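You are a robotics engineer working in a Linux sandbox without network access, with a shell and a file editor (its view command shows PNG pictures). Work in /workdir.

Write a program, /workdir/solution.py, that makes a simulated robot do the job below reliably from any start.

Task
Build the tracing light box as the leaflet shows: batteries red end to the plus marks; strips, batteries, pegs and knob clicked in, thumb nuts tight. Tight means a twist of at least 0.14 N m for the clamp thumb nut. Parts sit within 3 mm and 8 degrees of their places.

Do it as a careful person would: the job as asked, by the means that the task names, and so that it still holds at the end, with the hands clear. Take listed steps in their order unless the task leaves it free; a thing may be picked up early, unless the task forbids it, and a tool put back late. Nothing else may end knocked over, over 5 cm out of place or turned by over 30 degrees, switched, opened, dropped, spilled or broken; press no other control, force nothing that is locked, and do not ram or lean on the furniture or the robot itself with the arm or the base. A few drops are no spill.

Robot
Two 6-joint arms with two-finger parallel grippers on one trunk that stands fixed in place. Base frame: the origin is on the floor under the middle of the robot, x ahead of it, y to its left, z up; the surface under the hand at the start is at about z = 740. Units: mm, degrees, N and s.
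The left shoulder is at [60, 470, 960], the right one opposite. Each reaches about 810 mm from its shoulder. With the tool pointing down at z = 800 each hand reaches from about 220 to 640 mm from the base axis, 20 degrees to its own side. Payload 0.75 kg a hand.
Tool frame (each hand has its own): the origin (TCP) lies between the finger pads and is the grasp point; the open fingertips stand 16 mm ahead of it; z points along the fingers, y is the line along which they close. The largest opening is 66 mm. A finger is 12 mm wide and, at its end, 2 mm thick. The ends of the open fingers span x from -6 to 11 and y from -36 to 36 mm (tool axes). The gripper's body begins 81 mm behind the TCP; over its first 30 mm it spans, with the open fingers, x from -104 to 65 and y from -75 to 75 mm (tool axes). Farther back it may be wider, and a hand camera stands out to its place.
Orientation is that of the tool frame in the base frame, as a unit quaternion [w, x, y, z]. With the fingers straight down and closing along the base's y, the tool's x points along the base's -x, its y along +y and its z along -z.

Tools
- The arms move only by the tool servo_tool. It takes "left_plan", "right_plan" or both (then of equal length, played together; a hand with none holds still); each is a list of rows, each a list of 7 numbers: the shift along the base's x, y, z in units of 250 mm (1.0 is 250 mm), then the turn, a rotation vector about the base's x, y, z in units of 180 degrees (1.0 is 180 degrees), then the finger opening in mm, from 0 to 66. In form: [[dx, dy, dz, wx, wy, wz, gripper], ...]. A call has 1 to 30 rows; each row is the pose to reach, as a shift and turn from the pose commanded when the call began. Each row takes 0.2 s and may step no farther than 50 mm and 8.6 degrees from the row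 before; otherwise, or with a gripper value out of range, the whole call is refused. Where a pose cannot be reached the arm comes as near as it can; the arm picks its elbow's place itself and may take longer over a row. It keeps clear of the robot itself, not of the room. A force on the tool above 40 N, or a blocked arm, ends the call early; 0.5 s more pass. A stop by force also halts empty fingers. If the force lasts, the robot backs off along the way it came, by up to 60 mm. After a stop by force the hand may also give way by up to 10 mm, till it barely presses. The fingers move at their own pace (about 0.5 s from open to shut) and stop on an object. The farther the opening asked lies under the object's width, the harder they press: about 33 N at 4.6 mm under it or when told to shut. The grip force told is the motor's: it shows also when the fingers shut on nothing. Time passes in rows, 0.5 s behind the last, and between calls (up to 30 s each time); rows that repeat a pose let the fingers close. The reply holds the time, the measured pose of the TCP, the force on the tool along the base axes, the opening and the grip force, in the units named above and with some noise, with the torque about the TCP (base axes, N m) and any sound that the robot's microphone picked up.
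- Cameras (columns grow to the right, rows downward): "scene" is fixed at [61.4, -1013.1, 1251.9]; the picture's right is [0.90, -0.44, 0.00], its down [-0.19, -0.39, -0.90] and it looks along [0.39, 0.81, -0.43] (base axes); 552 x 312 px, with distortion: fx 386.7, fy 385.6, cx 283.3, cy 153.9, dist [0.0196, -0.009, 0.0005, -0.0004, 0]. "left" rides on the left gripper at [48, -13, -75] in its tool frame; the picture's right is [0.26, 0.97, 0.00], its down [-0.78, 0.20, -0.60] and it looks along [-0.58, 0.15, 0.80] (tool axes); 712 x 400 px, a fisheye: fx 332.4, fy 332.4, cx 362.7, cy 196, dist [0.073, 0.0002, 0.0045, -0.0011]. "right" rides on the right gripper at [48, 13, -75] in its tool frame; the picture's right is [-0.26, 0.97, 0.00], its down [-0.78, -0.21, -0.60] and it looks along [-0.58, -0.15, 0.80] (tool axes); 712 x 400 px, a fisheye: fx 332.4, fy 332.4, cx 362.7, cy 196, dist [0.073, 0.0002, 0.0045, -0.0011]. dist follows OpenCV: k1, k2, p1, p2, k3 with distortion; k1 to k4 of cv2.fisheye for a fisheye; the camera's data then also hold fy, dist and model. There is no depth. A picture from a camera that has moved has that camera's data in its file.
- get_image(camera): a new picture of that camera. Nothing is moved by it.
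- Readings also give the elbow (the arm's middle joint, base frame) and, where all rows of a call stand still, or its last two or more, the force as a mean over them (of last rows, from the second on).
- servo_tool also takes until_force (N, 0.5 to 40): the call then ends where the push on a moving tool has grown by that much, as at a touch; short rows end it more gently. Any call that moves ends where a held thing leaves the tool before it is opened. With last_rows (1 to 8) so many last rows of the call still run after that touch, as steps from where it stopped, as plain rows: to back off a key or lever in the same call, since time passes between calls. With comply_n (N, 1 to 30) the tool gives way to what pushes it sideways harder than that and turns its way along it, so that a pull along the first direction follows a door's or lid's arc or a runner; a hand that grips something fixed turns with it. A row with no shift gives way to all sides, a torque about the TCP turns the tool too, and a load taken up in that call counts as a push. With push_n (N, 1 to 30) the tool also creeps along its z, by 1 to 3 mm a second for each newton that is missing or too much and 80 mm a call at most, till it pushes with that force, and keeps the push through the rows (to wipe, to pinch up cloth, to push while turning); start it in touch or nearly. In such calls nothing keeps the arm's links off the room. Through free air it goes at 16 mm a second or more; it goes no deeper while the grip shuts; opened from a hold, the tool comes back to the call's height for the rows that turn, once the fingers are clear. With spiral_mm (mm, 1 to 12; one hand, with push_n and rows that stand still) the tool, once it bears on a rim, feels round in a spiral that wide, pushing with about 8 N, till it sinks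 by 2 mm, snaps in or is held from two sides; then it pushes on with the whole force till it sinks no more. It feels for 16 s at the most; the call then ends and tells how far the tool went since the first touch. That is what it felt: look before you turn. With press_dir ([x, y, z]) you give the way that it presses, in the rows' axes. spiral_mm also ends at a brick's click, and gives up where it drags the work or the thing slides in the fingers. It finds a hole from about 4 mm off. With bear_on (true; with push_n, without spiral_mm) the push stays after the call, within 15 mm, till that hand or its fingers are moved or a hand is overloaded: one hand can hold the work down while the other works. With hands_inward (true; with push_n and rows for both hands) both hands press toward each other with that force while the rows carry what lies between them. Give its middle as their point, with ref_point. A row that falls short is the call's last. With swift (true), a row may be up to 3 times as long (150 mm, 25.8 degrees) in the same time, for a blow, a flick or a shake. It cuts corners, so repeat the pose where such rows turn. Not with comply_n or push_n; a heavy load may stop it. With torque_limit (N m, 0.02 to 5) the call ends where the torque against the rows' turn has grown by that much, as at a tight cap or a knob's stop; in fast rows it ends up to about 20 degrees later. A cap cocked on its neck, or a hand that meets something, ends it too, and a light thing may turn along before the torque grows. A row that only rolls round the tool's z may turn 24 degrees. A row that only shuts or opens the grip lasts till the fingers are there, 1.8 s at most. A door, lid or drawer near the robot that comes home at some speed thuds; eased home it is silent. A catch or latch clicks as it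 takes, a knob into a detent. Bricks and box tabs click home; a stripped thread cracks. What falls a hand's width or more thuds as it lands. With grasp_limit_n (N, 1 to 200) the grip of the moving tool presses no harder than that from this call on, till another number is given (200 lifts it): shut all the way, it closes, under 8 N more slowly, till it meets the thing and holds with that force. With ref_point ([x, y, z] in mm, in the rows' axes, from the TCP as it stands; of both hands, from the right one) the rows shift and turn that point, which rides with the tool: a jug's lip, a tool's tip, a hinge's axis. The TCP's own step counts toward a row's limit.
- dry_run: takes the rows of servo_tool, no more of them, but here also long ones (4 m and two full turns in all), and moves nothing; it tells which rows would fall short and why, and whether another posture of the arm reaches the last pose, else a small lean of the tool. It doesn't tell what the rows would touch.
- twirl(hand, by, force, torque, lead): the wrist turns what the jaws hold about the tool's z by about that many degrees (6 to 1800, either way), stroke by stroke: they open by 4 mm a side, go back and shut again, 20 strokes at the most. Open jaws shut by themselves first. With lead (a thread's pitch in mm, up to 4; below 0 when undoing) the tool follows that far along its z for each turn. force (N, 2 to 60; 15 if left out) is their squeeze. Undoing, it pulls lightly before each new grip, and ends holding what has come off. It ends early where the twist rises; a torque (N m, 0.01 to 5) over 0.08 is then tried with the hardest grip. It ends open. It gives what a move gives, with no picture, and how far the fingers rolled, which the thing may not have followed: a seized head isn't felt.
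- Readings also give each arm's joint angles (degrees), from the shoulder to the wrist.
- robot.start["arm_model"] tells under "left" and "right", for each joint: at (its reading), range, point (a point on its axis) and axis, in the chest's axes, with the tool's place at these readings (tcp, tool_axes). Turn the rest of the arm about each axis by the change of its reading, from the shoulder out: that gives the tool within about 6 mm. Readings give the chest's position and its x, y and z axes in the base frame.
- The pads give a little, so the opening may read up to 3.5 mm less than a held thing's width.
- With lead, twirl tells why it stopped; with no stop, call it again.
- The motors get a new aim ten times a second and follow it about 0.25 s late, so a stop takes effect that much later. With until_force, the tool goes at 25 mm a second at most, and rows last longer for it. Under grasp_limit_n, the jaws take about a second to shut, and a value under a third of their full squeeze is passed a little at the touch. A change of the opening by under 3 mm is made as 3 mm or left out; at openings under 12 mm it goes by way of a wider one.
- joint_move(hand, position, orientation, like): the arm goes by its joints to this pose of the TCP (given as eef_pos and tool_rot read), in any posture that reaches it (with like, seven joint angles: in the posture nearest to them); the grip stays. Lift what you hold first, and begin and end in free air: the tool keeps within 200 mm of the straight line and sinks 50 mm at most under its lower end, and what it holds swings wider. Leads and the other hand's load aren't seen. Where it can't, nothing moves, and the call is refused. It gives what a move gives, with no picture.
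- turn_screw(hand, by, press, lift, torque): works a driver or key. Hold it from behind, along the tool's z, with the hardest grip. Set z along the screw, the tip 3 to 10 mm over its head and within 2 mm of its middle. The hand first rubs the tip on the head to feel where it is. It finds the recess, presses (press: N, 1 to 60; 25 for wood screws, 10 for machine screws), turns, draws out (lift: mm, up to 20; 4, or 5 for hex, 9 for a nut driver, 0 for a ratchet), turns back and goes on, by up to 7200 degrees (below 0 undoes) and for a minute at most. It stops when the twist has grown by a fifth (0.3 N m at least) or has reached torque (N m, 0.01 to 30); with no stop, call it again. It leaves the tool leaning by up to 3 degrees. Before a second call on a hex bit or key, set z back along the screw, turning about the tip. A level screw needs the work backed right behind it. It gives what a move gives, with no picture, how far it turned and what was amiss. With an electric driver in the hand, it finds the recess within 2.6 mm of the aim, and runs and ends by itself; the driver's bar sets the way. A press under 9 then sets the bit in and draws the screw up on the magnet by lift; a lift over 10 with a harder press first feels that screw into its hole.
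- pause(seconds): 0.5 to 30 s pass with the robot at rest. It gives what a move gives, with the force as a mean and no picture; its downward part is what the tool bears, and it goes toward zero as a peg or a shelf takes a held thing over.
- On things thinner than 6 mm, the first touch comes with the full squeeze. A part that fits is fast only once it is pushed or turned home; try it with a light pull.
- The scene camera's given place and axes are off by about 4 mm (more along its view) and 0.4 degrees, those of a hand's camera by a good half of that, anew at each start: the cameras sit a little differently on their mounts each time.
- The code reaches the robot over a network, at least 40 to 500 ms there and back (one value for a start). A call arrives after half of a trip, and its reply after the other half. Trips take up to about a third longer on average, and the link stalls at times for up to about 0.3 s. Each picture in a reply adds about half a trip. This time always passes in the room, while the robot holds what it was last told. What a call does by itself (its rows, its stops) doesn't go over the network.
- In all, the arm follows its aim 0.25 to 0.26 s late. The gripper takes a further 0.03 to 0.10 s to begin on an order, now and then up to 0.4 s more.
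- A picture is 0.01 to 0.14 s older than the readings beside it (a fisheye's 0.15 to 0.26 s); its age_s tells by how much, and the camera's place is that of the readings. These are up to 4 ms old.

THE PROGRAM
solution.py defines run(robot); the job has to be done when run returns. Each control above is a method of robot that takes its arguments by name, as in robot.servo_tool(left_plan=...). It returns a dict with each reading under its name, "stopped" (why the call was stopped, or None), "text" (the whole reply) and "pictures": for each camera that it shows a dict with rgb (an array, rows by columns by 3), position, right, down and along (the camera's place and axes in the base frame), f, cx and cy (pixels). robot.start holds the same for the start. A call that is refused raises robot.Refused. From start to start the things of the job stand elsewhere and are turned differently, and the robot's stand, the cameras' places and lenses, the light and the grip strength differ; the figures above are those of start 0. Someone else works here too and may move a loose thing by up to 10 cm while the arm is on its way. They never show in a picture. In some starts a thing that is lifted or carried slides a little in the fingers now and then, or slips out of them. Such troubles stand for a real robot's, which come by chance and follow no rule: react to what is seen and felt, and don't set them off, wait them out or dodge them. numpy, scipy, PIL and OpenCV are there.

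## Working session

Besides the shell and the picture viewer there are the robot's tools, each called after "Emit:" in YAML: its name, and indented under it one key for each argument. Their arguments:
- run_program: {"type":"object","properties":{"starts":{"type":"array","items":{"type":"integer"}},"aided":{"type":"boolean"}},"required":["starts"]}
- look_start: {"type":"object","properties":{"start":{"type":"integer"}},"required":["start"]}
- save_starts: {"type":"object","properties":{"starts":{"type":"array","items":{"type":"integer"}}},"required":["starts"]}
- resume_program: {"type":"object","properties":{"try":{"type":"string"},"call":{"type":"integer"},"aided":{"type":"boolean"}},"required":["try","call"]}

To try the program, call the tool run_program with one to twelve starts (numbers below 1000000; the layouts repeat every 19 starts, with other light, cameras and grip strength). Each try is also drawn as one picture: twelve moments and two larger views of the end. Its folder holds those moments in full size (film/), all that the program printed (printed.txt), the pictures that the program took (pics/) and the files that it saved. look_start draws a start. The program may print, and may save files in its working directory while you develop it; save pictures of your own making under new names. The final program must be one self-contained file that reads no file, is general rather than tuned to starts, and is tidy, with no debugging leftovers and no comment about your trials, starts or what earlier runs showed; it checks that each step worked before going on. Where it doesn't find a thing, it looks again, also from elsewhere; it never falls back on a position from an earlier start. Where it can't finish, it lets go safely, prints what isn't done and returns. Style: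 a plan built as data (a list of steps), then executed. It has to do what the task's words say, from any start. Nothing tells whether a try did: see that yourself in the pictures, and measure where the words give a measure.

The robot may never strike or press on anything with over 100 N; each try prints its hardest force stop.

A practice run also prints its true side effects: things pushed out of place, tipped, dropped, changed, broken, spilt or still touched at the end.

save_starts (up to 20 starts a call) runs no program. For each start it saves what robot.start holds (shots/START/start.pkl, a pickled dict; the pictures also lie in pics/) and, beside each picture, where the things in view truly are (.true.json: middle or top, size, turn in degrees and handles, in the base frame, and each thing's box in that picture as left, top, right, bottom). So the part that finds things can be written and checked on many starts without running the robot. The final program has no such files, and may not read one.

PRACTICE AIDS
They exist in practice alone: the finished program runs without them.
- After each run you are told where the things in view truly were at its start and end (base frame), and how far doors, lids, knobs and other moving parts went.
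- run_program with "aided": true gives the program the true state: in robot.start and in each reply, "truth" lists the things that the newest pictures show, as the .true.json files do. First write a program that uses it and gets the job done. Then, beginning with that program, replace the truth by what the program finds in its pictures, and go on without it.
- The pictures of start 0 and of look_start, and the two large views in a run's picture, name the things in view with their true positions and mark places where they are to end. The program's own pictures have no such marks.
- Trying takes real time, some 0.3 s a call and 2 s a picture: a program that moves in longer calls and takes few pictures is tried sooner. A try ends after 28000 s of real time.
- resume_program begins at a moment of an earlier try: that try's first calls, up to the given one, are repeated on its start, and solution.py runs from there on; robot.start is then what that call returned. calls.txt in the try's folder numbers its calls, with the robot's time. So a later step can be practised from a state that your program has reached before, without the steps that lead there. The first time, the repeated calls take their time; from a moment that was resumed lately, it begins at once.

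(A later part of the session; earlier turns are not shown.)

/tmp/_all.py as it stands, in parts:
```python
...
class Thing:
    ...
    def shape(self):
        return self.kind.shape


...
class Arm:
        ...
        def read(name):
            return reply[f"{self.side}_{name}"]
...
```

Emit:
run_program:
  starts: [78,98,80,81,83,86,91,92,94,112]

```text
start 78: the program ran to its end; ended at 2219 s after 940 calls; force stops 0; side effects: none; picture: runs/041_start78/film.png
truly, at the start (base frame, mm): diffuser panel middle [565.0, 297.0, 761.0], turned 0.0 degrees; peg bar middle [435.0, 215.0, 761.0], turned -90.0 degrees; scale bar middle [375.0, 215.0, 761.0], turned -90.0 degrees; battery middle [389.0, -177.0, 756.0], turned -8.0 degrees; battery middle [543.0, -206.0, 756.0], turned 176.0 degrees; battery middle [447.0, -439.0, 752.0], turned -57.0 degrees; battery middle [436.0, -269.0, 756.0], turned 30.0 degrees; led strip middle [535.0, -436.0, 746.0], turned 88.0 degrees; led strip middle [575.0, -326.0, 755.0], turned 37.0 degrees; led strip middle [642.0, -341.0, 755.0], turned -169.0 degrees; led strip middle [500.0, -327.0, 755.0], turned 3.0 degrees; led strip middle [660.0, -436.0, 746.0], turned 16.0 degrees; clamp thumb nut middle [349.0, 33.0, 755.0], turned -73.0 degrees; clamp thumb nut middle [436.0, 88.0, 755.0], turned -149.0 degrees; clamp thumb nut middle [427.0, -40.0, 755.0], turned -90.0 degrees; clamp thumb nut middle [427.0, -95.0, 755.0], turned -90.0 degrees
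truly, at the end (base frame, mm): diffuser panel middle [551.0, -22.0, 787.0], turned -93.0 degrees; peg bar middle [621.0, -26.0, 786.0], turned -93.0 degrees; scale bar middle [483.0, -18.0, 786.0], turned -93.0 degrees; battery middle [577.0, -159.0, 770.0], turned -94.0 degrees; battery middle [607.0, -160.0, 770.0], turned -93.0 degrees; battery middle [548.0, -157.0, 770.0], turned -94.0 degrees; battery middle [518.0, -155.0, 770.0], turned -93.0 degrees; clamp thumb nut middle [487.0, 60.0, 796.0], turned -27.0 degrees; clamp thumb nut middle [625.0, 52.0, 796.0], turned -31.0 degrees; clamp thumb nut middle [616.0, -104.0, 796.0], turned -30.0 degrees; clamp thumb nut middle [478.0, -96.0, 796.0], turned 2.0 degrees; flat peg middle [623.0, 14.0, 792.0], turned 86.0 degrees; flat peg middle [618.0, -65.0, 793.0], turned 87.0 degrees; dimmer knob middle [485.0, -153.0, 773.0], turned -104.0 degrees
The light box is built.

start 98: the program ran to its end; ended at 2054 s after 879 calls; force stops 0; side effects: none; picture: runs/041_start98/film.png
truly, at the start (base frame, mm): diffuser panel middle [541.0, 341.0, 765.0], turned -179.0 degrees; peg bar middle [385.0, 315.0, 761.0], turned -90.0 degrees; scale bar middle [325.0, 315.0, 761.0], turned -90.0 degrees; battery middle [518.0, -275.0, 756.0], turned -108.0 degrees; battery middle [401.0, -115.0, 756.0], turned -166.0 degrees; battery middle [370.0, -164.0, 756.0], turned 38.0 degrees; battery middle [326.0, -23.0, 756.0], turned -37.0 degrees; led strip middle [456.0, -292.0, 755.0], turned -27.0 degrees; led strip middle [498.0, -383.0, 746.0], turned -105.0 degrees; led strip middle [530.0, -170.0, 755.0], turned -111.0 degrees; led strip middle [361.0, -325.0, 754.0], turned 110.0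 degrees; led strip middle [578.0, -294.0, 755.0], turned 22.0 degrees; clamp thumb nut middle [291.0, 188.0, 755.0], turned 153.0 degrees; clamp thumb nut middle [379.0, 152.0, 755.0], turned 22.0 degrees; clamp thumb nut middle [623.0, 146.0, 750.0], turned -81.0 degrees; clamp thumb nut middle [377.0, 5.0, 755.0], turned -90.0 degrees
truly, at the end (base frame, mm): diffuser panel middle [506.0, 93.0, 787.0], turned -88.0 degrees; peg bar middle [575.0, 95.0, 786.0], turned -88.0 degrees; scale bar middle [438.0, 91.0, 786.0], turned -88.0 degrees; battery middle [545.0, -41.0, 770.0], turned -88.0 degrees; battery middle [575.0, -40.0, 770.0], turned -88.0 degrees; battery middle [485.0, -43.0, 770.0], turned -88.0 degrees; battery middle [515.0, -42.0, 770.0], turned -88.0 degrees; clamp thumb nut middle [440.0, 12.0, 796.0], turned 157.0 degrees; clamp thumb nut middle [572.0, 173.0, 796.0], turned 126.0 degrees; clamp thumb nut middle [434.0, 168.0, 796.0], turned -135.0 degrees; clamp thumb nut middle [578.0, 17.0, 796.0], turned 65.0 degrees; flat peg middle [573.0, 135.0, 794.0], turned -88.0 degrees; round peg middle [575.0, 95.0, 793.0], turned 80.0 degrees; flat peg middle [576.0, 56.0, 793.0], turned 92.0 degrees; dimmer knob middle [452.0, -45.0, 773.0], turned 15.0 degrees
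The light box is built.

start 80: the program ran to its end; ended at 2309 s after 851 calls; force stops 0; side effects: none; picture: runs/041_start80/film.png
truly, at the start (base frame, mm): diffuser panel middle [565.0, 265.0, 765.0], turned -90.0 degrees; peg bar middle [435.0, 265.0, 761.0], turned -90.0 degrees; scale bar middle [375.0, 265.0, 761.0], turned -90.0 degrees; battery middle [621.0, -393.0, 751.0], turned -90.0 degrees; battery middle [696.0, -310.0, 747.0], turned 95.0 degrees; battery middle [565.0, -304.0, 756.0], turned -42.0 degrees; battery middle [353.0, -349.0, 756.0], turned -142.0 degrees; led strip middle [532.0, -182.0, 755.0], turned 101.0 degrees; led strip middle [410.0, -307.0, 755.0], turned -90.0 degrees; led strip middle [514.0, -441.0, 746.0], turned 107.0 degrees; led strip middle [489.0, -296.0, 755.0], turned -172.0 degrees; led strip middle [583.0, -240.0, 755.0], turned -96.0 degrees; clamp thumb nut middle [427.0, 120.0, 755.0], turned -90.0 degrees; clamp thumb nut middle [448.0, 61.0, 755.0], turned -66.0 degrees; clamp thumb nut middle [427.0, 10.0, 755.0], turned -90.0 degrees; clamp thumb nut middle [338.0, -256.0, 755.0], turned 103.0 degrees
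truly, at the end (base frame, mm): diffuser panel middle [549.0, 29.0, 787.0], turned -93.0 degrees; peg bar middle [618.0, 26.0, 786.0], turned -93.0 degrees; scale bar middle [479.0, 33.0, 786.0], turned -93.0 degrees; battery middle [575.0, -107.0, 770.0], turned -93.0 degrees; battery middle [515.0, -104.0, 770.0], turned -94.0 degrees; battery middle [605.0, -109.0, 770.0], turned -93.0 degrees; battery middle [545.0, -106.0, 770.0], turned -94.0 degrees; clamp thumb nut middle [484.0, 111.0, 796.0], turned 11.0 degrees; clamp thumb nut middle [621.0, 104.0, 796.0], turned 9.0 degrees; clamp thumb nut middle [613.0, -52.0, 796.0], turned 16.0 degrees; clamp thumb nut middle [475.0, -45.0, 796.0], turned 178.0 degrees; flat peg middle [620.0, 66.0, 792.0], turned -93.0 degrees; round peg middle [618.0, 26.0, 792.0], turned -15.0 degrees; dimmer knob middle [482.0, -102.0, 773.0], turned -54.0 degrees
The light box is built.

start 81: the program ran to its end; ended at 3244 s after 1199 calls; force stops 0; side effects: none; picture: runs/041_start81/film.png
truly, at the start (base frame, mm): diffuser panel middle [499.0, 216.0, 765.0], turned 83.0 degrees; peg bar middle [385.0, 165.0, 761.0], turned -90.0 degrees; scale bar middle [325.0, 165.0, 761.0], turned -90.0 degrees; battery middle [306.0, -417.0, 756.0], turned 71.0 degrees; battery middle [623.0, -502.0, 747.0], turned 68.0 degrees; battery middle [547.0, -276.0, 756.0], turned -4.0 degrees; battery middle [529.0, -551.0, 747.0], turned -15.0 degrees; led strip middle [493.0, -414.0, 755.0], turned -91.0 degrees; led strip middle [616.0, -354.0, 755.0], turned 72.0 degrees; led strip middle [473.0, -366.0, 755.0], turned -111.0 degrees; led strip middle [338.0, -528.0, 746.0], turned -38.0 degrees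; led strip middle [530.0, -445.0, 755.0], turned -90.0 degrees; clamp thumb nut middle [382.0, -31.0, 755.0], turned -106.0 degrees; clamp thumb nut middle [298.0, -69.0, 755.0], turned -33.0 degrees; clamp thumb nut middle [619.0, -90.0, 749.0], turned -142.0 degrees; clamp thumb nut middle [288.0, -245.0, 755.0], turned 79.0 degrees
truly, at the end (base frame, mm): diffuser panel middle [501.0, -60.0, 787.0], turned 90.0 degrees; peg bar middle [570.0, -61.0, 786.0], turned -90.0 degrees; scale bar middle [432.0, -60.0, 786.0], turned -90.0 degrees; battery middle [504.0, -195.0, 770.0], turned -91.0 degrees; battery middle [534.0, -195.0, 770.0], turned -90.0 degrees; battery middle [564.0, -195.0, 770.0], turned -90.0 degrees; clamp thumb nut middle [569.0, -138.0, 796.0], turned -25.0 degrees; clamp thumb nut middle [571.0, 18.0, 796.0], turned 110.0 degrees; clamp thumb nut middle [431.0, -137.0, 796.0], turned -64.0 degrees; clamp thumb nut middle [433.0, 19.0, 796.0], turned 91.0 degrees; round peg middle [570.0, -61.0, 793.0], turned -37.0 degrees; flat peg middle [570.0, -101.0, 793.0], turned 90.0 degrees; dimmer knob middle [441.0, -194.0, 773.0], turned -63.0 degrees; light box project board middle [441.0, -99.0, 749.0], turned -90.0 degrees; light box case middle [501.0, -102.0, 773.0], turned -90.0 degrees
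The light box is built.

start 83: the program ran to its end; ended at 2283 s after 983 calls; force stops 0; side effects: none; picture: runs/041_start83/film.png
truly, at the start (base frame, mm): diffuser panel middle [508.0, 356.0, 765.0], turned 81.0 degrees; peg bar middle [385.0, 315.0, 761.0], turned -90.0 degrees; scale bar middle [325.0, 315.0, 761.0], turned -90.0 degrees; battery middle [312.0, -341.0, 752.0], turned -95.0 degrees; battery middle [504.0, -398.0, 747.0], turned 83.0 degrees; battery middle [366.0, -89.0, 756.0], turned -41.0 degrees; battery middle [351.0, -310.0, 756.0], turned -109.0 degrees; led strip middle [502.0, -201.0, 755.0], turned -180.0 degrees; led strip middle [308.0, -204.0, 755.0], turned 175.0 degrees; led strip middle [516.0, -349.0, 746.0], turned 92.0 degrees; led strip middle [606.0, -298.0, 755.0], turned 164.0 degrees; led strip middle [634.0, -174.0, 746.0], turned 177.0 degrees; clamp thumb nut middle [381.0, 150.0, 755.0], turned -102.0 degrees; clamp thumb nut middle [396.0, 107.0, 755.0], turned 28.0 degrees; clamp thumb nut middle [542.0, 221.0, 755.0], turned 159.0 degrees; clamp thumb nut middle [389.0, 21.0, 755.0], turned -139.0 degrees
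truly, at the end (base frame, mm): diffuser panel middle [512.0, 90.0, 787.0], turned 89.0 degrees; peg bar middle [582.0, 89.0, 786.0], turned -91.0 degrees; scale bar middle [443.0, 91.0, 786.0], turned -91.0 degrees; battery middle [485.0, -45.0, 770.0], turned -90.0 degrees; battery middle [545.0, -46.0, 770.0], turned -91.0 degrees; battery middle [575.0, -46.0, 770.0], turned -91.0 degrees; battery middle [515.0, -46.0, 770.0], turned -91.0 degrees; clamp thumb nut middle [442.0, 12.0, 796.0], turned -39.0 degrees; clamp thumb nut middle [444.0, 168.0, 796.0], turned 89.0 degrees; clamp thumb nut middle [582.0, 166.0, 796.0], turned -94.0 degrees; clamp thumb nut middle [580.0, 10.0, 796.0], turned -68.0 degrees; flat peg middle [582.0, 129.0, 792.0], turned 89.0 degrees; round peg middle [582.0, 89.0, 792.0], turned 105.0 degrees; flat peg middle [581.0, 49.0, 794.0], turned 89.0 degrees; dimmer knob middle [452.0, -45.0, 773.0], turned -2.0 degrees; yellow t-shirt middle [719.0, -483.0, 774.0], its own corners (two of the hem, then the upper outer ends) [[788.0, -483.0, 742.0], [731.0, -483.0, 741.0], [690.0, -389.0, 741.0], [778.0, -565.0, 745.0]], the middle of its top edge [628.0, -478.0, 741.0], 21% lying open
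The light box is built.

start 86: the program ran to its end; ended at 1954 s after 758 calls; force stops 0; side effects: none; picture: runs/041_start86/film.png
truly, at the start (base frame, mm): diffuser panel middle [572.0, 273.0, 764.0], turned 91.0 degrees; peg bar middle [385.0, 215.0, 761.0], turned -90.0 degrees; scale bar middle [325.0, 215.0, 761.0], turned -90.0 degrees; battery middle [322.0, -252.0, 756.0], turned -171.0 degrees; battery middle [629.0, -227.0, 747.0], turned -75.0 degrees; battery middle [603.0, -452.0, 747.0], turned -34.0 degrees; battery middle [385.0, -479.0, 747.0], turned 75.0 degrees; led strip middle [362.0, -156.0, 755.0], turned 45.0 degrees; led strip middle [581.0, -312.0, 755.0], turned 68.0 degrees; led strip middle [451.0, -269.0, 755.0], turned 10.0 degrees; led strip middle [323.0, -299.0, 755.0], turned 101.0 degrees; led strip middle [400.0, -395.0, 755.0], turned 117.0 degrees; clamp thumb nut middle [464.0, 150.0, 755.0], turned -165.0 degrees; clamp thumb nut middle [357.0, 45.0, 755.0], turned 127.0 degrees; clamp thumb nut middle [377.0, -40.0, 755.0], turned -90.0 degrees; clamp thumb nut middle [377.0, -95.0, 755.0], turned -90.0 degrees
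truly, at the end (base frame, mm): diffuser panel middle [500.0, -15.0, 787.0], turned 89.0 degrees; peg bar middle [568.0, -16.0, 786.0], turned -91.0 degrees; scale bar middle [431.0, -14.0, 786.0], turned -91.0 degrees; battery middle [531.0, -150.0, 770.0], turned -92.0 degrees; battery middle [471.0, -149.0, 770.0], turned -92.0 degrees; battery middle [501.0, -150.0, 770.0], turned -92.0 degrees; battery middle [561.0, -151.0, 770.0], turned -91.0 degrees; clamp thumb nut middle [432.0, 65.0, 796.0], turned -25.0 degrees; clamp thumb nut middle [567.0, -94.0, 796.0], turned -163.0 degrees; clamp thumb nut middle [570.0, 62.0, 796.0], turned 27.0 degrees; clamp thumb nut middle [429.0, -91.0, 796.0], turned -28.0 degrees; flat peg middle [567.0, -56.0, 792.0], turned 89.0 degrees; round peg middle [568.0, -16.0, 793.0], turned -139.0 degrees; flat peg middle [569.0, 24.0, 792.0], turned 88.0 degrees; dimmer knob middle [438.0, -148.0, 773.0], turned -128.0 degrees
The light box is built.

start 91: the program ran to its end; ended at 2032 s after 853 calls; force stops 0; side effects: none; picture: runs/041_start91/film.png
truly, at the start (base frame, mm): diffuser panel middle [540.0, 334.0, 765.0], turned -96.0 degrees; peg bar middle [385.0, 315.0, 761.0], turned -90.0 degrees; scale bar middle [325.0, 315.0, 761.0], turned -90.0 degrees; battery middle [448.0, -258.0, 756.0], turned 69.0 degrees; battery middle [596.0, -373.0, 747.0], turned 91.0 degrees; battery middle [543.0, -388.0, 747.0], turned -25.0 degrees; battery middle [344.0, -313.0, 756.0], turned -64.0 degrees; led strip middle [512.0, -284.0, 755.0], turned 179.0 degrees; led strip middle [395.0, -198.0, 755.0], turned -86.0 degrees; led strip middle [530.0, -215.0, 755.0], turned -90.0 degrees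; led strip middle [419.0, -344.0, 752.0], turned -41.0 degrees; led strip middle [600.0, -265.0, 755.0], turned 71.0 degrees; clamp thumb nut middle [427.0, 228.0, 755.0], turned 179.0 degrees; clamp thumb nut middle [377.0, 115.0, 755.0], turned -90.0 degrees; clamp thumb nut middle [390.0, 71.0, 755.0], turned -128.0 degrees; clamp thumb nut middle [291.0, -49.0, 755.0], turned -3.0 degrees
truly, at the end (base frame, mm): diffuser panel middle [505.0, 91.0, 787.0], turned -90.0 degrees; peg bar middle [574.0, 92.0, 786.0], turned -90.0 degrees; scale bar middle [436.0, 92.0, 786.0], turned -90.0 degrees; battery middle [479.0, -44.0, 770.0], turned -90.0 degrees; battery middle [569.0, -44.0, 770.0], turned -90.0 degrees; battery middle [539.0, -44.0, 770.0], turned -90.0 degrees; battery middle [509.0, -44.0, 770.0], turned -89.0 degrees; clamp thumb nut middle [436.0, 13.0, 796.0], turned -117.0 degrees; clamp thumb nut middle [574.0, 169.0, 796.0], turned 16.0 degrees; clamp thumb nut middle [436.0, 169.0, 796.0], turned -58.0 degrees; clamp thumb nut middle [574.0, 13.0, 796.0], turned 163.0 degrees; flat peg middle [574.0, 132.0, 793.0], turned 90.0 degrees; round peg middle [574.0, 92.0, 793.0], turned 58.0 degrees; flat peg middle [574.0, 52.0, 793.0], turned 90.0 degrees; dimmer knob middle [446.0, -44.0, 773.0], turned 81.0 degrees; yellow t-shirt middle [719.0, -483.0, 774.0], its own corners (two of the hem, then the upper outer ends) [[788.0, -483.0, 742.0], [731.0, -483.0, 741.0], [691.0, -389.0, 741.0], [778.0, -565.0, 745.0]], the middle of its top edge [628.0, -477.0, 741.0], 21% lying open
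The light box is built.

start 92: the program ran to its end; ended at 2194 s after 847 calls; force stops 0; side effects: none; picture: runs/041_start92/film.png
truly, at the start (base frame, mm): diffuser panel middle [565.0, 265.0, 765.0], turned -90.0 degrees; peg bar middle [435.0, 265.0, 761.0], turned -90.0 degrees; scale bar middle [375.0, 265.0, 761.0], turned -90.0 degrees; battery middle [431.0, -459.0, 747.0], turned 80.0 degrees; battery middle [441.0, -146.0, 756.0], turned -55.0 degrees; battery middle [445.0, -355.0, 756.0], turned 24.0 degrees; battery middle [377.0, -244.0, 756.0], turned -168.0 degrees; led strip middle [630.0, -216.0, 755.0], turned -14.0 degrees; led strip middle [595.0, -388.0, 753.0], turned 138.0 degrees; led strip middle [540.0, -288.0, 755.0], turned 60.0 degrees; led strip middle [489.0, -197.0, 755.0], turned 176.0 degrees; led strip middle [680.0, -323.0, 752.0], turned -148.0 degrees; clamp thumb nut middle [403.0, 139.0, 755.0], turned -71.0 degrees; clamp thumb nut middle [343.0, 129.0, 755.0], turned 96.0 degrees; clamp thumb nut middle [413.0, 34.0, 755.0], turned 160.0 degrees; clamp thumb nut middle [343.0, -35.0, 755.0], turned 75.0 degrees
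truly, at the end (base frame, mm): diffuser panel middle [557.0, 31.0, 787.0], turned -92.0 degrees; peg bar middle [626.0, 29.0, 786.0], turned -93.0 degrees; scale bar middle [489.0, 34.0, 786.0], turned -92.0 degrees; battery middle [555.0, -104.0, 770.0], turned -93.0 degrees; battery middle [615.0, -106.0, 770.0], turned -93.0 degrees; battery middle [526.0, -102.0, 770.0], turned -92.0 degrees; battery middle [585.0, -105.0, 770.0], turned -92.0 degrees; clamp thumb nut middle [485.0, -44.0, 796.0], turned -20.0 degrees; clamp thumb nut middle [492.0, 112.0, 796.0], turned -161.0 degrees; clamp thumb nut middle [623.0, -49.0, 796.0], turned -119.0 degrees; clamp thumb nut middle [629.0, 107.0, 796.0], turned -109.0 degrees; flat peg middle [624.0, -11.0, 792.0], turned 88.0 degrees; round peg middle [626.0, 29.0, 793.0], turned 149.0 degrees; flat peg middle [628.0, 69.0, 792.0], turned 88.0 degrees; dimmer knob middle [493.0, -101.0, 773.0], turned 118.0 degrees
The light box is built.

start 94: the program ran to its end; ended at 1984 s after 814 calls; force stops 0; side effects: none; picture: runs/041_start94/film.png
truly, at the start (base frame, mm): diffuser panel middle [524.0, 280.0, 764.0], turned 161.0 degrees; peg bar middle [385.0, 215.0, 761.0], turned -90.0 degrees; scale bar middle [325.0, 215.0, 761.0], turned -90.0 degrees; battery middle [437.0, -272.0, 756.0], turned 39.0 degrees; battery middle [698.0, -366.0, 747.0], turned 52.0 degrees; battery middle [349.0, -224.0, 756.0], turned 128.0 degrees; battery middle [386.0, -157.0, 756.0], turned 96.0 degrees; led strip middle [530.0, -235.0, 755.0], turned -90.0 degrees; led strip middle [602.0, -284.0, 755.0], turned -92.0 degrees; led strip middle [530.0, -315.0, 755.0], turned -90.0 degrees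; led strip middle [448.0, -389.0, 755.0], turned 168.0 degrees; led strip middle [543.0, -433.0, 753.0], turned 50.0 degrees; clamp thumb nut middle [390.0, 32.0, 755.0], turned 54.0 degrees; clamp thumb nut middle [600.0, 128.0, 755.0], turned 84.0 degrees; clamp thumb nut middle [320.0, 84.0, 755.0], turned 94.0 degrees; clamp thumb nut middle [377.0, -95.0, 755.0], turned -90.0 degrees
truly, at the end (base frame, mm): diffuser panel middle [507.0, -16.0, 787.0], turned 88.0 degrees; peg bar middle [575.0, -17.0, 786.0], turned -92.0 degrees; scale bar middle [437.0, -15.0, 786.0], turned -91.0 degrees; battery middle [536.0, -152.0, 770.0], turned -91.0 degrees; battery middle [476.0, -150.0, 770.0], turned -92.0 degrees; battery middle [506.0, -151.0, 770.0], turned -91.0 degrees; battery middle [566.0, -153.0, 770.0], turned -92.0 degrees; clamp thumb nut middle [573.0, -96.0, 796.0], turned 148.0 degrees; clamp thumb nut middle [439.0, 64.0, 796.0], turned 154.0 degrees; clamp thumb nut middle [577.0, 60.0, 796.0], turned -111.0 degrees; clamp thumb nut middle [435.0, -92.0, 796.0], turned -4.0 degrees; round peg middle [575.0, -17.0, 793.0], turned -97.0 degrees; flat peg middle [576.0, 23.0, 793.0], turned 88.0 degrees; dimmer knob middle [443.0, -149.0, 773.0], turned -87.0 degrees
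The light box is built.

start 112: the program ran to its end; ended at 2202 s after 919 calls; force stops 0; side effects: none; picture: runs/041_start112/film.png
truly, at the start (base frame, mm): diffuser panel middle [518.0, 366.0, 765.0], turned -9.0 degrees; peg bar middle [385.0, 315.0, 761.0], turned -90.0 degrees; scale bar middle [325.0, 315.0, 761.0], turned -90.0 degrees; battery middle [456.0, -371.0, 747.0], turned 7.0 degrees; battery middle [404.0, -380.0, 747.0], turned -172.0 degrees; battery middle [563.0, -207.0, 756.0], turned 91.0 degrees; battery middle [380.0, -260.0, 756.0], turned -72.0 degrees; led strip middle [536.0, -380.0, 746.0], turned -162.0 degrees; led strip middle [435.0, -140.0, 755.0], turned 32.0 degrees; led strip middle [302.0, -56.0, 755.0], turned 17.0 degrees; led strip middle [550.0, -120.0, 755.0], turned 98.0 degrees; led strip middle [530.0, -295.0, 755.0], turned -90.0 degrees; clamp thumb nut middle [377.0, 170.0, 755.0], turned -90.0 degrees; clamp thumb nut middle [590.0, 222.0, 755.0], turned 122.0 degrees; clamp thumb nut middle [624.0, 83.0, 750.0], turned -99.0 degrees; clamp thumb nut middle [377.0, 5.0, 755.0], turned -90.0 degrees
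truly, at the end (base frame, mm): diffuser panel middle [497.0, 89.0, 787.0], turned 89.0 degrees; peg bar middle [566.0, 87.0, 786.0], turned -91.0 degrees; scale bar middle [429.0, 90.0, 786.0], turned -91.0 degrees; battery middle [469.0, -46.0, 770.0], turned -91.0 degrees; battery middle [529.0, -47.0, 770.0], turned -90.0 degrees; battery middle [499.0, -46.0, 770.0], turned -91.0 degrees; battery middle [559.0, -47.0, 770.0], turned -91.0 degrees; clamp thumb nut middle [568.0, 166.0, 796.0], turned -9.0 degrees; clamp thumb nut middle [565.0, 10.0, 796.0], turned -93.0 degrees; clamp thumb nut middle [430.0, 168.0, 796.0], turned 28.0 degrees; clamp thumb nut middle [427.0, 12.0, 796.0], turned 13.0 degrees; flat peg middle [567.0, 127.0, 793.0], turned 89.0 degrees; round peg middle [566.0, 87.0, 793.0], turned -1.0 degrees; flat peg middle [566.0, 47.0, 792.0], turned 89.0 degrees; dimmer knob middle [436.0, -45.0, 773.0], turned 140.0 degrees
The light box is built.
```

```bash
cd /workdir; cp solution.py bak/solution_041.py; ls runs/041_start78 runs/041_start78/pics | head -14; ls runs/041_start78/pics/*.png | wc -l; for s in 78 98 80 81 83 86 91 92 94 112; do echo $s $(cat runs/041_start$s/printed.txt | tr '\n' ' ' | cut -c1-200); done; head -c 600 $(ls runs/041_start78/pics/*.json | tail -1); head -5 runs/041_start78/calls.txt
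```

```text
runs/041_start78:
calls.txt
film
film.png
pics
printed.txt
solution.py

runs/041_start78/pics:
000_left.json
000_left.png
000_right.json
000_right.png
000_scene.json
198
78 The light box is built.
98 The light box is built.
80 The light box is built.
81 The light box is built.
83 The light box is built.
86 The light box is built.
91 The light box is built.
92 The light box is built.
94 The light box is built.
112 The light box is built.
{"position": [255.3, -102.6, 862.4], "right": [-0.9562, 0.2926, -0.0109], "down": [0.2258, 0.7606, 0.6086], "along": [0.1865, 0.5796, -0.7933], "f": 332.4, "cx": 362.7, "cy": 196.0, "fy": 332.4, "dist": [0.073, 0.0002, 0.0045, -0.0011], "model": "fisheye", "age_s": 0.174}1 0.8 s joint_move
2 1.6 s joint_move
3 1.8 s get_image
4 2.0 s get_image
5 6.2 s servo_tool
```

```bash
cd /workdir; cat > dev/verify.py <<'EOF'
import sys,glob,json,cv2,numpy as np
run=sys.argv[1]; starts=sys.argv[2:]
def pics(s): return sorted((f for f in glob.glob(f'/workdir/runs/{run}_start{s}/pics/*.png') if '/000_' not in f),key=lambda f:int(f.split('/')[-1].split('_')[0]))
def leds(f):
    im=cv2.GaussianBlur(cv2.imread(f).astype(np.float32),(0,0),.8); b,g,r=np.moveaxis(im,-1,0)
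    y=(np.minimum(r,g)-b)/(g+10); m=(y-cv2.morphologyEx(y,cv2.MORPH_OPEN,np.ones((21,21)))>.09)&(g>150)&(abs(r-g)<.14*g)
    n,_,st,c=cv2.connectedComponentsWithStats(m.astype(np.uint8)); c=c[(st[:,4]>25)&(st[:,4]<500)]
    return len(c)
A=[];B=[]
for s in starts:
    P=pics(s); n=np.array([leds(f) for f in P[:int(len(P)*.7)]]); ok=np.flatnonzero(n>=max(.62*n[25:].max(),1)); k=ok[-1]
    im=cv2.imread(P[k]); cv2.putText(im,f'{s} p{k} n{n[k]}',(5,25),0,.9,(0,0,255),2); A.append(cv2.resize(im,None,fx=.72,fy=.72,interpolation=cv2.INTER_AREA))
    im=cv2.imread(P[-1]); cv2.putText(im,f'{s} last',(5,25),0,.9,(0,0,255),2); B.append(cv2.resize(im,None,fx=.72,fy=.72,interpolation=cv2.INTER_AREA))
for L,f in ((A,'a'),(B,'b')):
    L+= [L[0]*0]*(-len(L)%3); cv2.imwrite(f'/workdir/v/{f}.png',np.vstack([np.hstack(L[i:i+3]) for i in range(0,len(L),3)]))
EOF
python dev/verify.py 041 78 98 80 81 83 86 91 92 94 112
```

```text
(no output)
```

View /workdir/v/a.png

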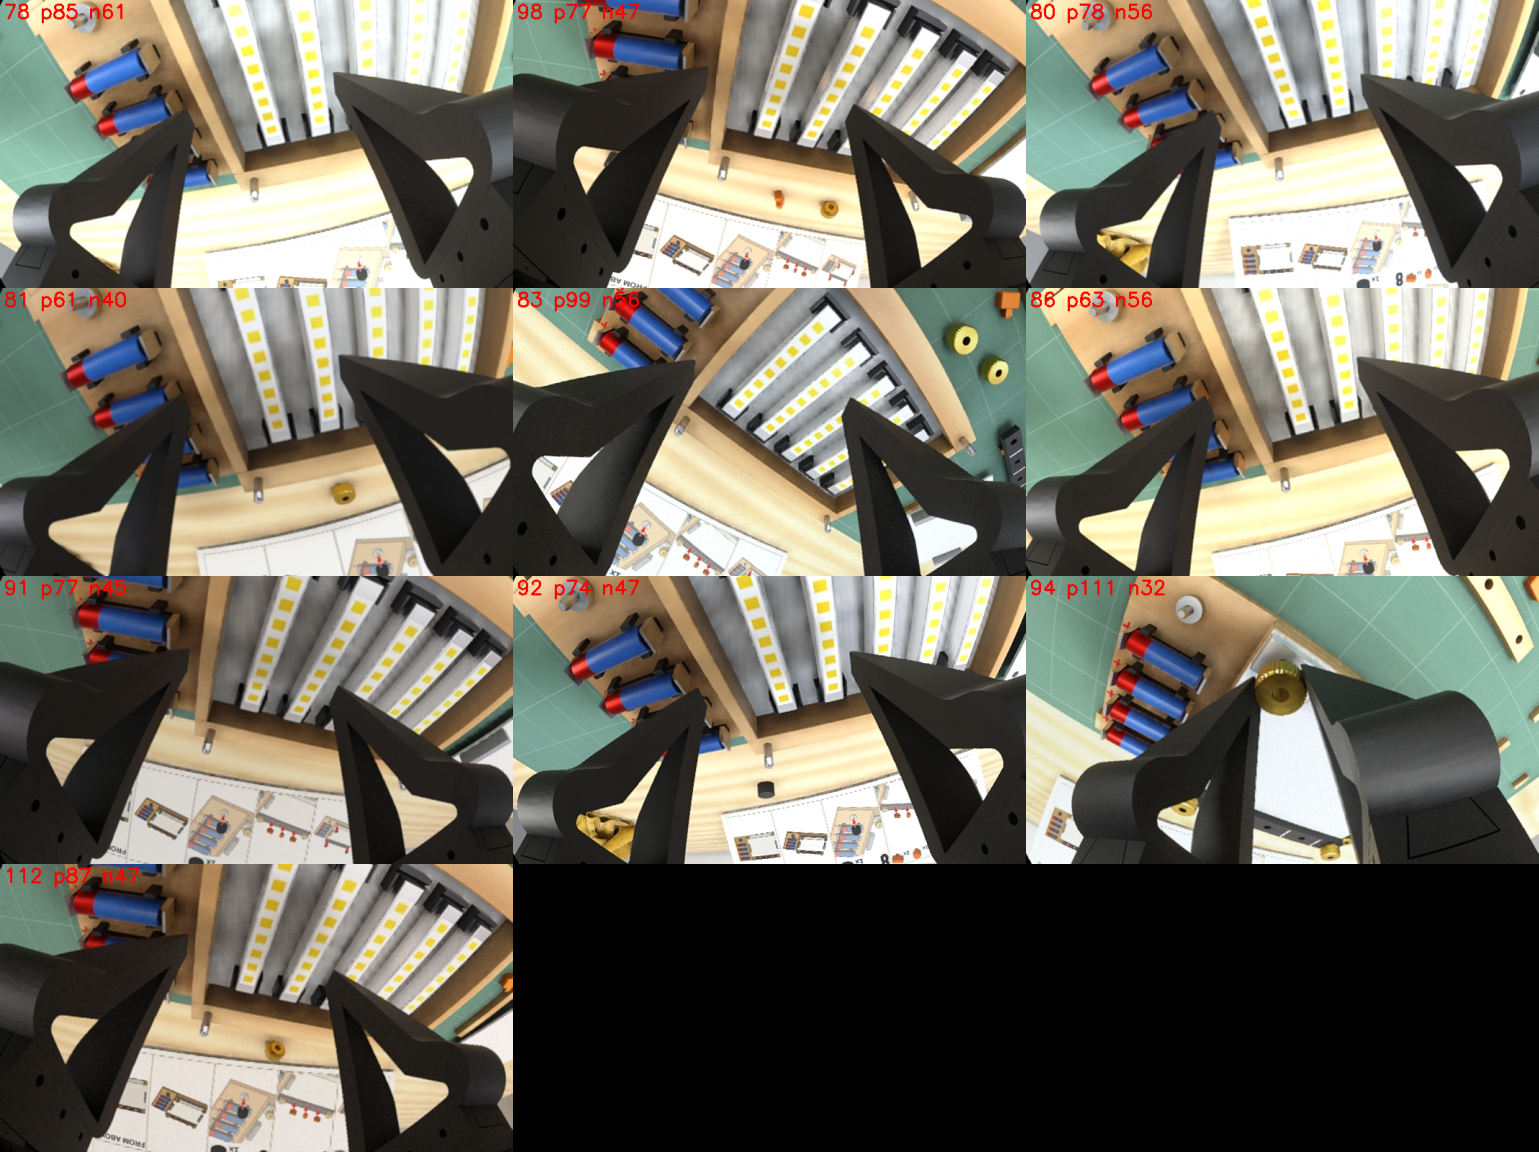

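View /workdir/v/b.png

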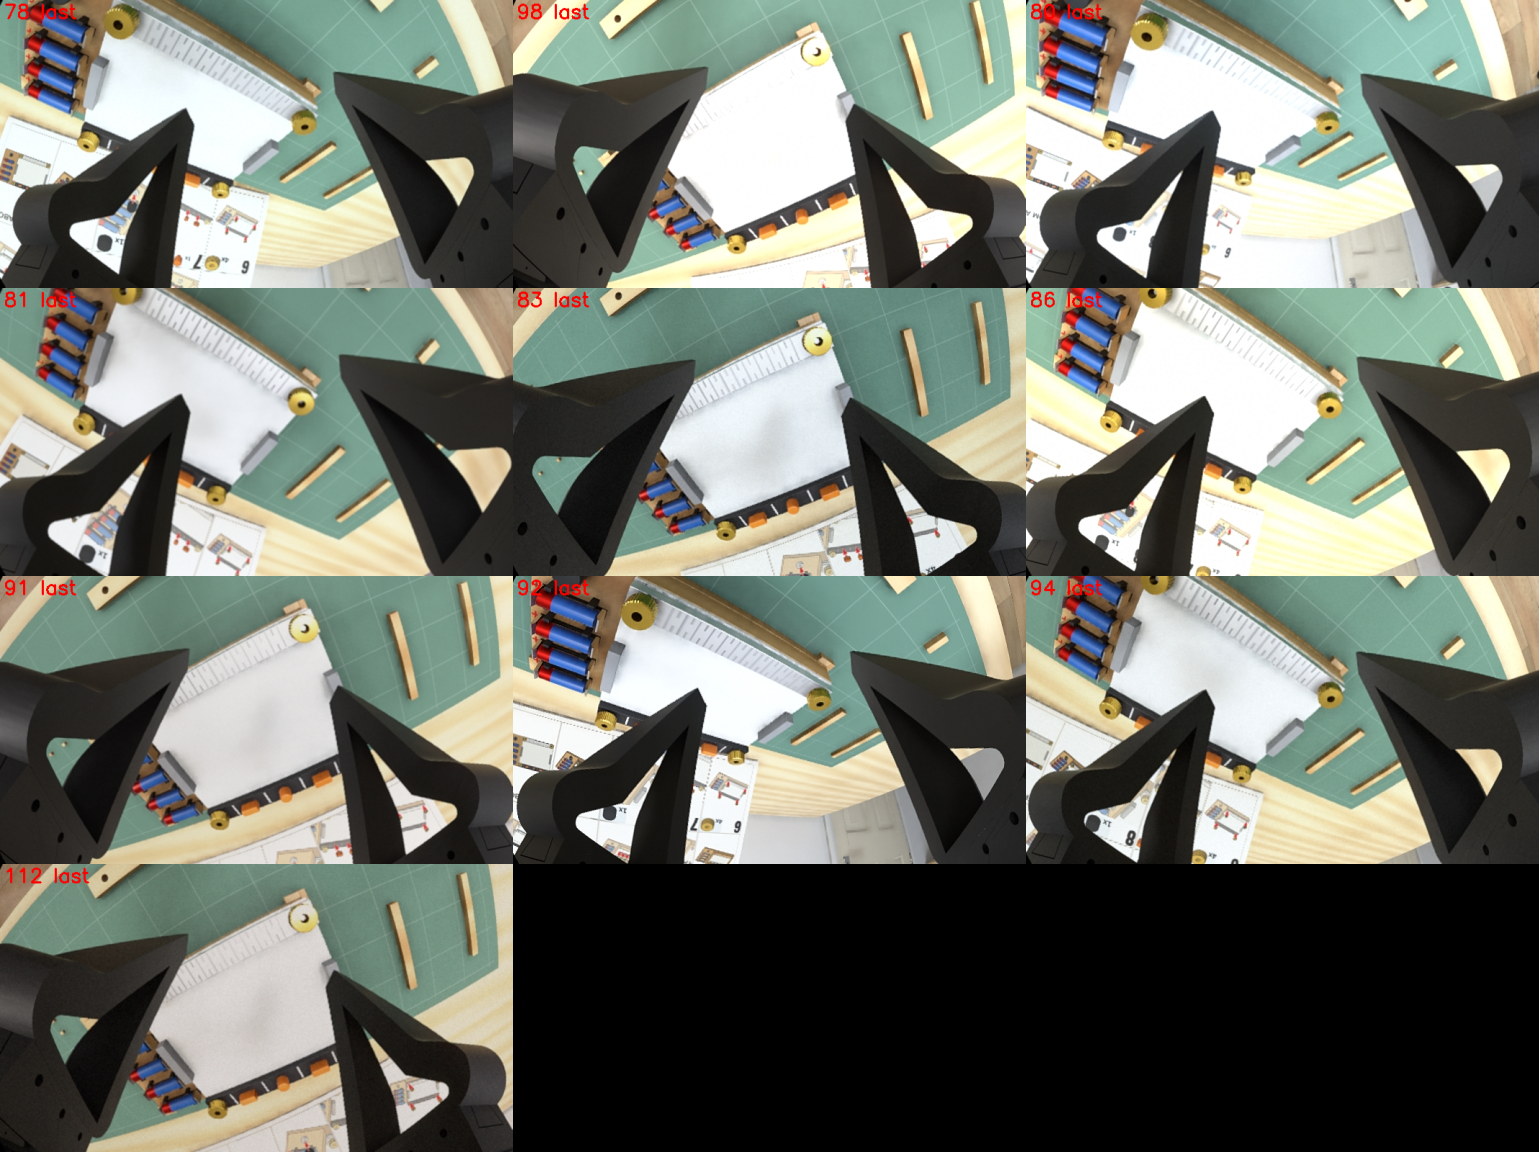

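```bash
cd /workdir; cat > dev/sheet.py <<'EOF'
import sys,glob,cv2,numpy as np
def pics(name):
    run,s=name.split('_'); return sorted((f for f in glob.glob(f'/workdir/runs/{run}_start{s}/pics/*.png') if '/000_' not in f),key=lambda f:int(f.split('/')[-1].split('_')[0]))
# sheet.py OUT COLS name:a:b[:step] ...
out,cols=sys.argv[1],int(sys.argv[2]); L=[]; w=1600//cols
for spec in sys.argv[3:]:
    name,*r=spec.split(':'); P=pics(name)
    for k in list(range(len(P)))[slice(*[int(x) if x else None for x in r])]:
        im=cv2.imread(P[k])
        if cols>6: im=im[:330,110:610]
        im=cv2.resize(im,(w,int(w*im.shape[0]/im.shape[1])),interpolation=cv2.INTER_AREA); cv2.putText(im,f'{name[4:]}.{k}',(2,12),0,.42,(0,0,255),1); L.append(im)
L+=[L[0]*0]*(-len(L)%cols); cv2.imwrite(f'/workdir/v/{out}.png',np.vstack([np.hstack(L[i:i+cols]) for i in range(0,len(L),cols)]))
EOF
python - <<'EOF'
import glob,cv2,numpy as np,sys
sys.argv=['','x','3','041_94:0:1']; exec(open('/workdir/dev/sheet.py').read())
def blobs(f):
    b,g,r=np.moveaxis(cv2.GaussianBlur(cv2.imread(f).astype(np.float32),(0,0),.8),-1,0)
    m=((r-g)/(r+8)>.3)&((g-b)/(r+8)>.14)&(r>120); n,_,st,_=cv2.connectedComponentsWithStats(m.astype(np.uint8)); a=np.sort(st[1:,4])[::-1]; return a[2] if len(a)>2 else 0
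for s in (78,80,81,94):
    P=pics(f'041_{s}'); v=[blobs(f) for f in P[-22:]]; print(s,len(P),v)
EOF
for s in 78 98 80 81 83 86 91 92 94 112; do echo $s $(grep -c joint_move runs/041_start$s/calls.txt) $(grep joint_move runs/041_start$s/calls.txt | awk '{printf "%d ",$2}'); done; python dev/sheet.py a 11 041_81:20:
```

```text
78 195 [np.int32(61), 0, 0, np.int32(17), 0, np.int32(92), np.int32(7), np.int32(151), np.int32(362), 0, 0, 0, np.int32(569), np.int32(878), 0, np.int32(7), np.int32(27), np.int32(5), np.int32(30), 0, np.int32(141), np.int32(37)]
80 178 [np.int32(11), np.int32(2), np.int32(35), np.int32(75), np.int32(151), np.int32(148), np.int32(154), 0, 0, np.int32(28), np.int32(3), 0, np.int32(342), np.int32(383), np.int32(1056), 0, np.int32(75), np.int32(17), np.int32(231), 0, np.int32(121), np.int32(42)]
81 258 [np.int32(515), np.int32(3), np.int32(39), np.int32(14), np.int32(41), np.int32(373), np.int32(299), np.int32(66), np.int32(426), 0, np.int32(67), 0, np.int32(445), np.int32(857), np.int32(50), 0, np.int32(38), np.int32(5), np.int32(259), np.int32(3), np.int32(162), np.int32(24)]
94 168 [np.int32(2), np.int32(6), np.int32(5), 0, np.int32(6), np.int32(21), np.int32(3), np.int32(559), np.int32(734), np.int32(653), np.int32(684), np.int32(818), np.int32(1), np.int32(816), np.int32(226), 0, 0, np.int32(2), np.int32(69), 0, np.int32(153), np.int32(35)]
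78 11 0 1 658 1101 1116 1311 1350 1522 1544 1731 1743
98 10 0 1 1007 1043 1211 1222 1396 1408 1609 1628
80 10 1 2 1186 1203 1395 1411 1602 1616 1807 1829
81 12 0 1 942 959 1210 1230 1458 1471 1673 1695 1735 1751
83 10 0 1 1212 1232 1403 1415 1587 1604 1781 1792
86 10 0 1 897 916 1122 1143 1336 1349 1542 1555
91 11 0 1 1058 1070 1242 1252 1423 1434 1594 1614 1687
92 10 0 1 1084 1105 1310 1334 1515 1532 1725 1739
94 10 0 1 935 947 1131 1150 1330 1349 1548 1559
112 10 0 1 1085 1098 1282 1296 1466 1480 1724 1739
```

View /workdir/v/a.png

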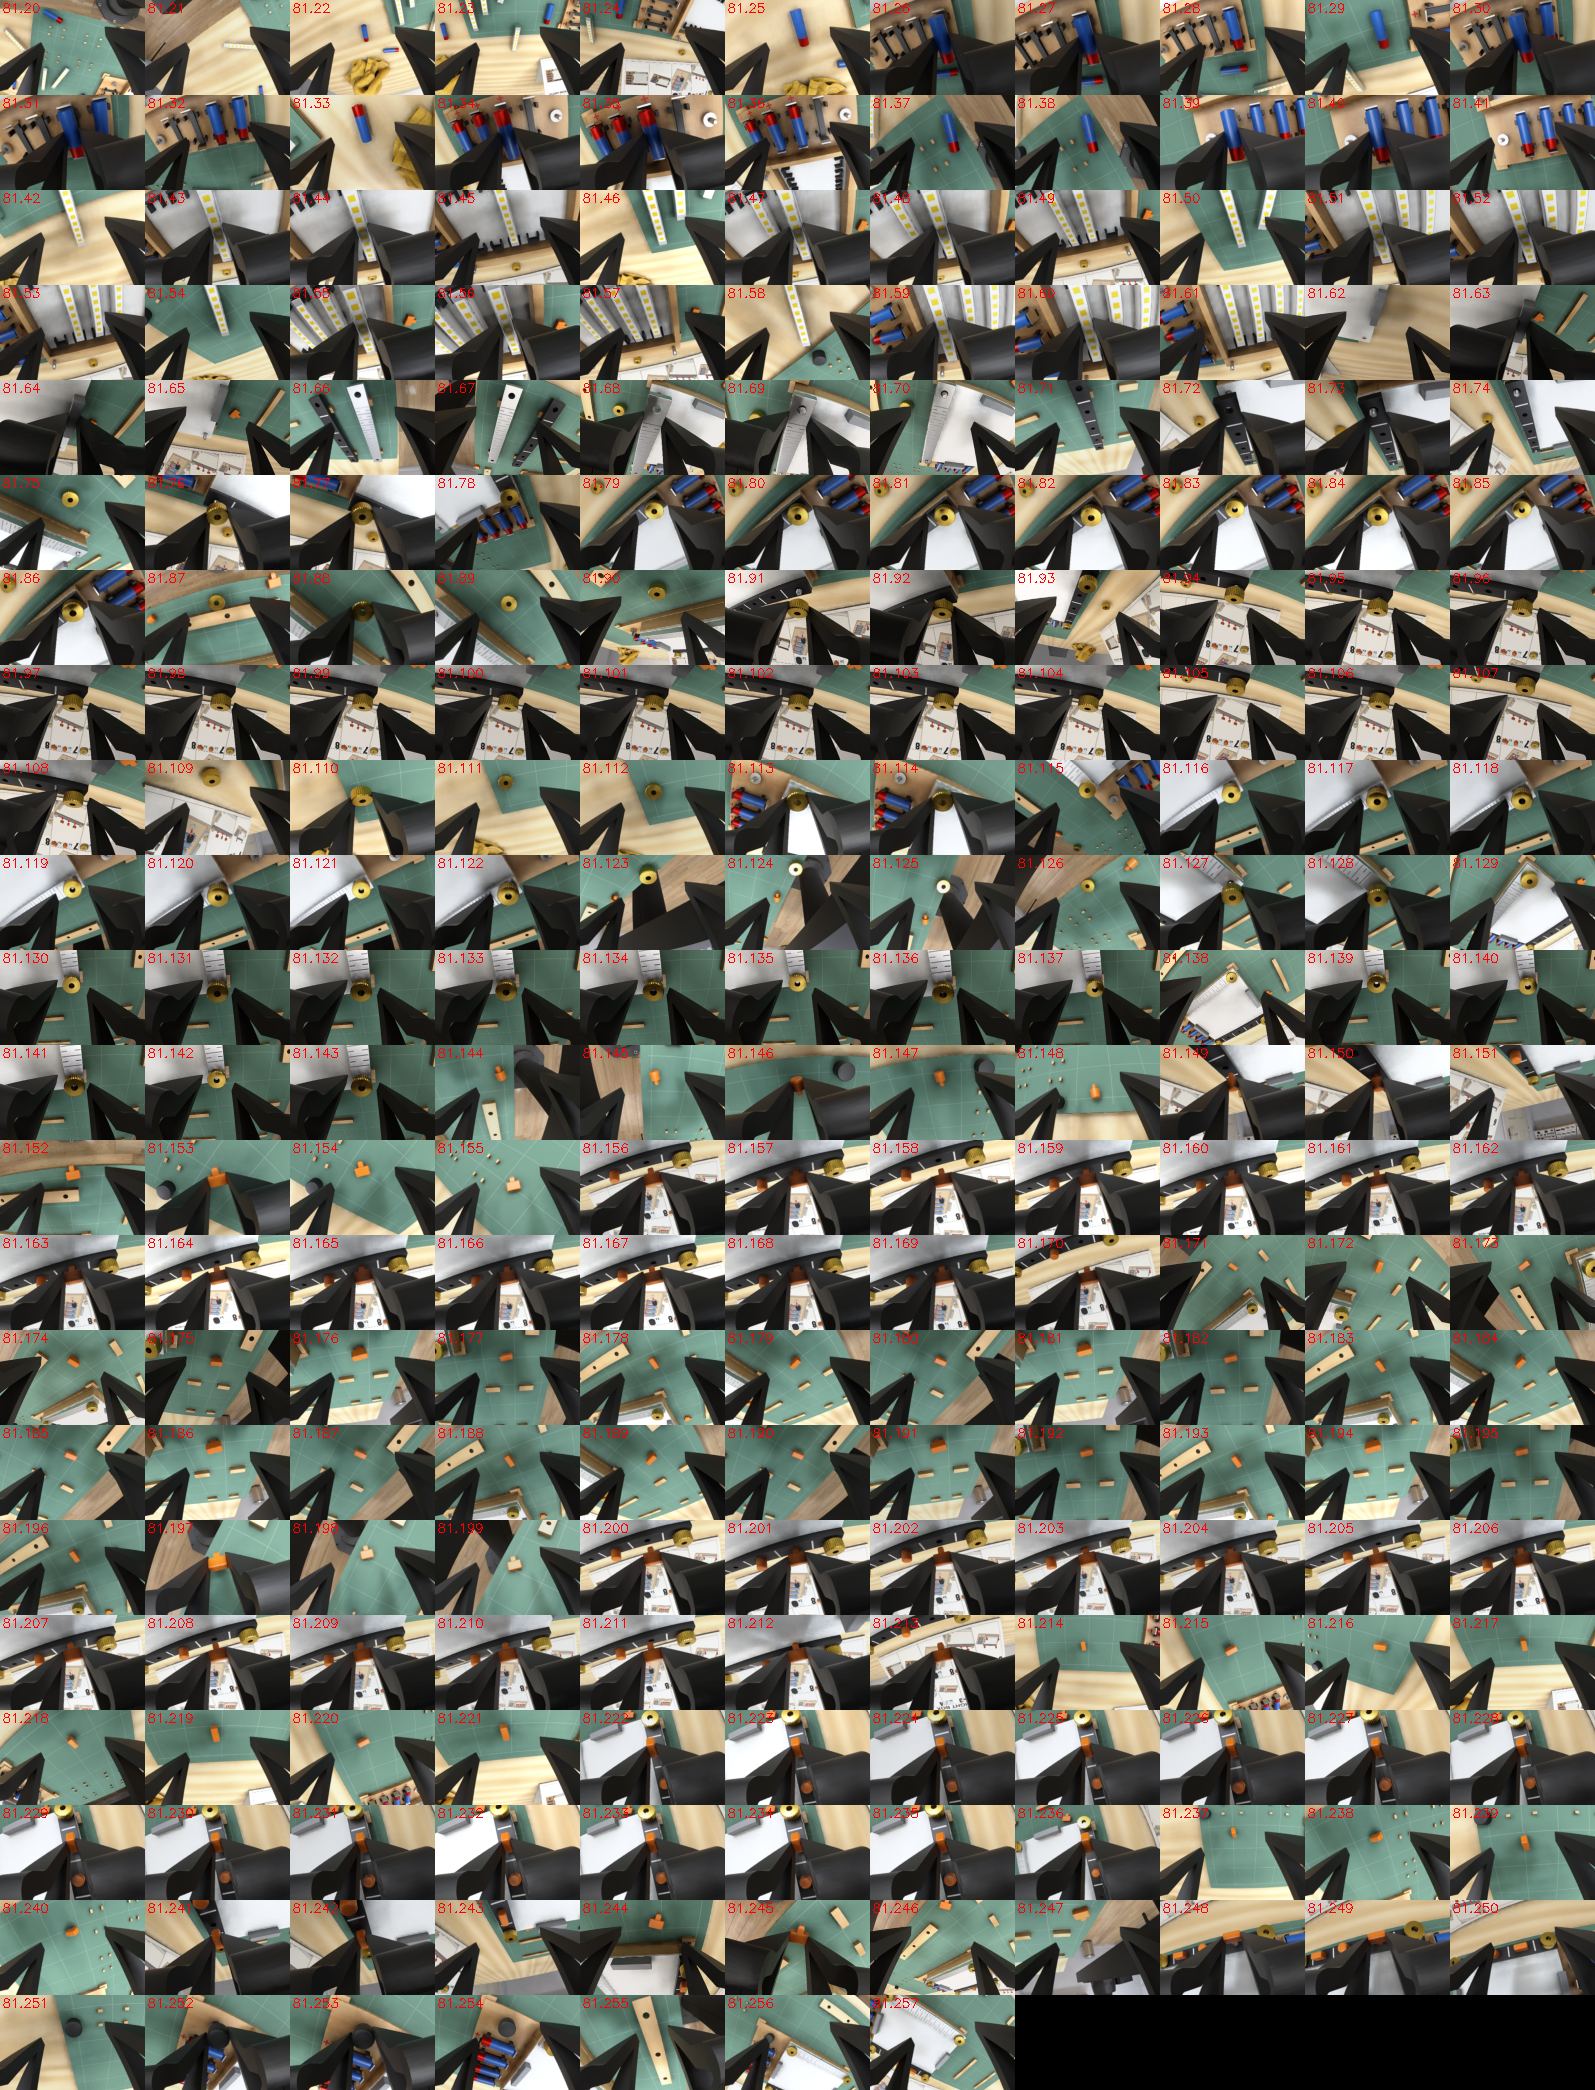

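```bash
cd /workdir; python dev/sheet.py a 4 041_78:186:187 041_78:193:194 041_80:170:171 041_80:176:177 041_81:243:244 041_81:249:250 041_94:159:160 041_94:166:167 041_94:56:76:3; python dev/sheet.py b 4 041_81:156:160 041_81:167:169 041_81:200:202 041_81:222:224 041_81:233:235 041_81:241:243
```

```text
(no output)
```

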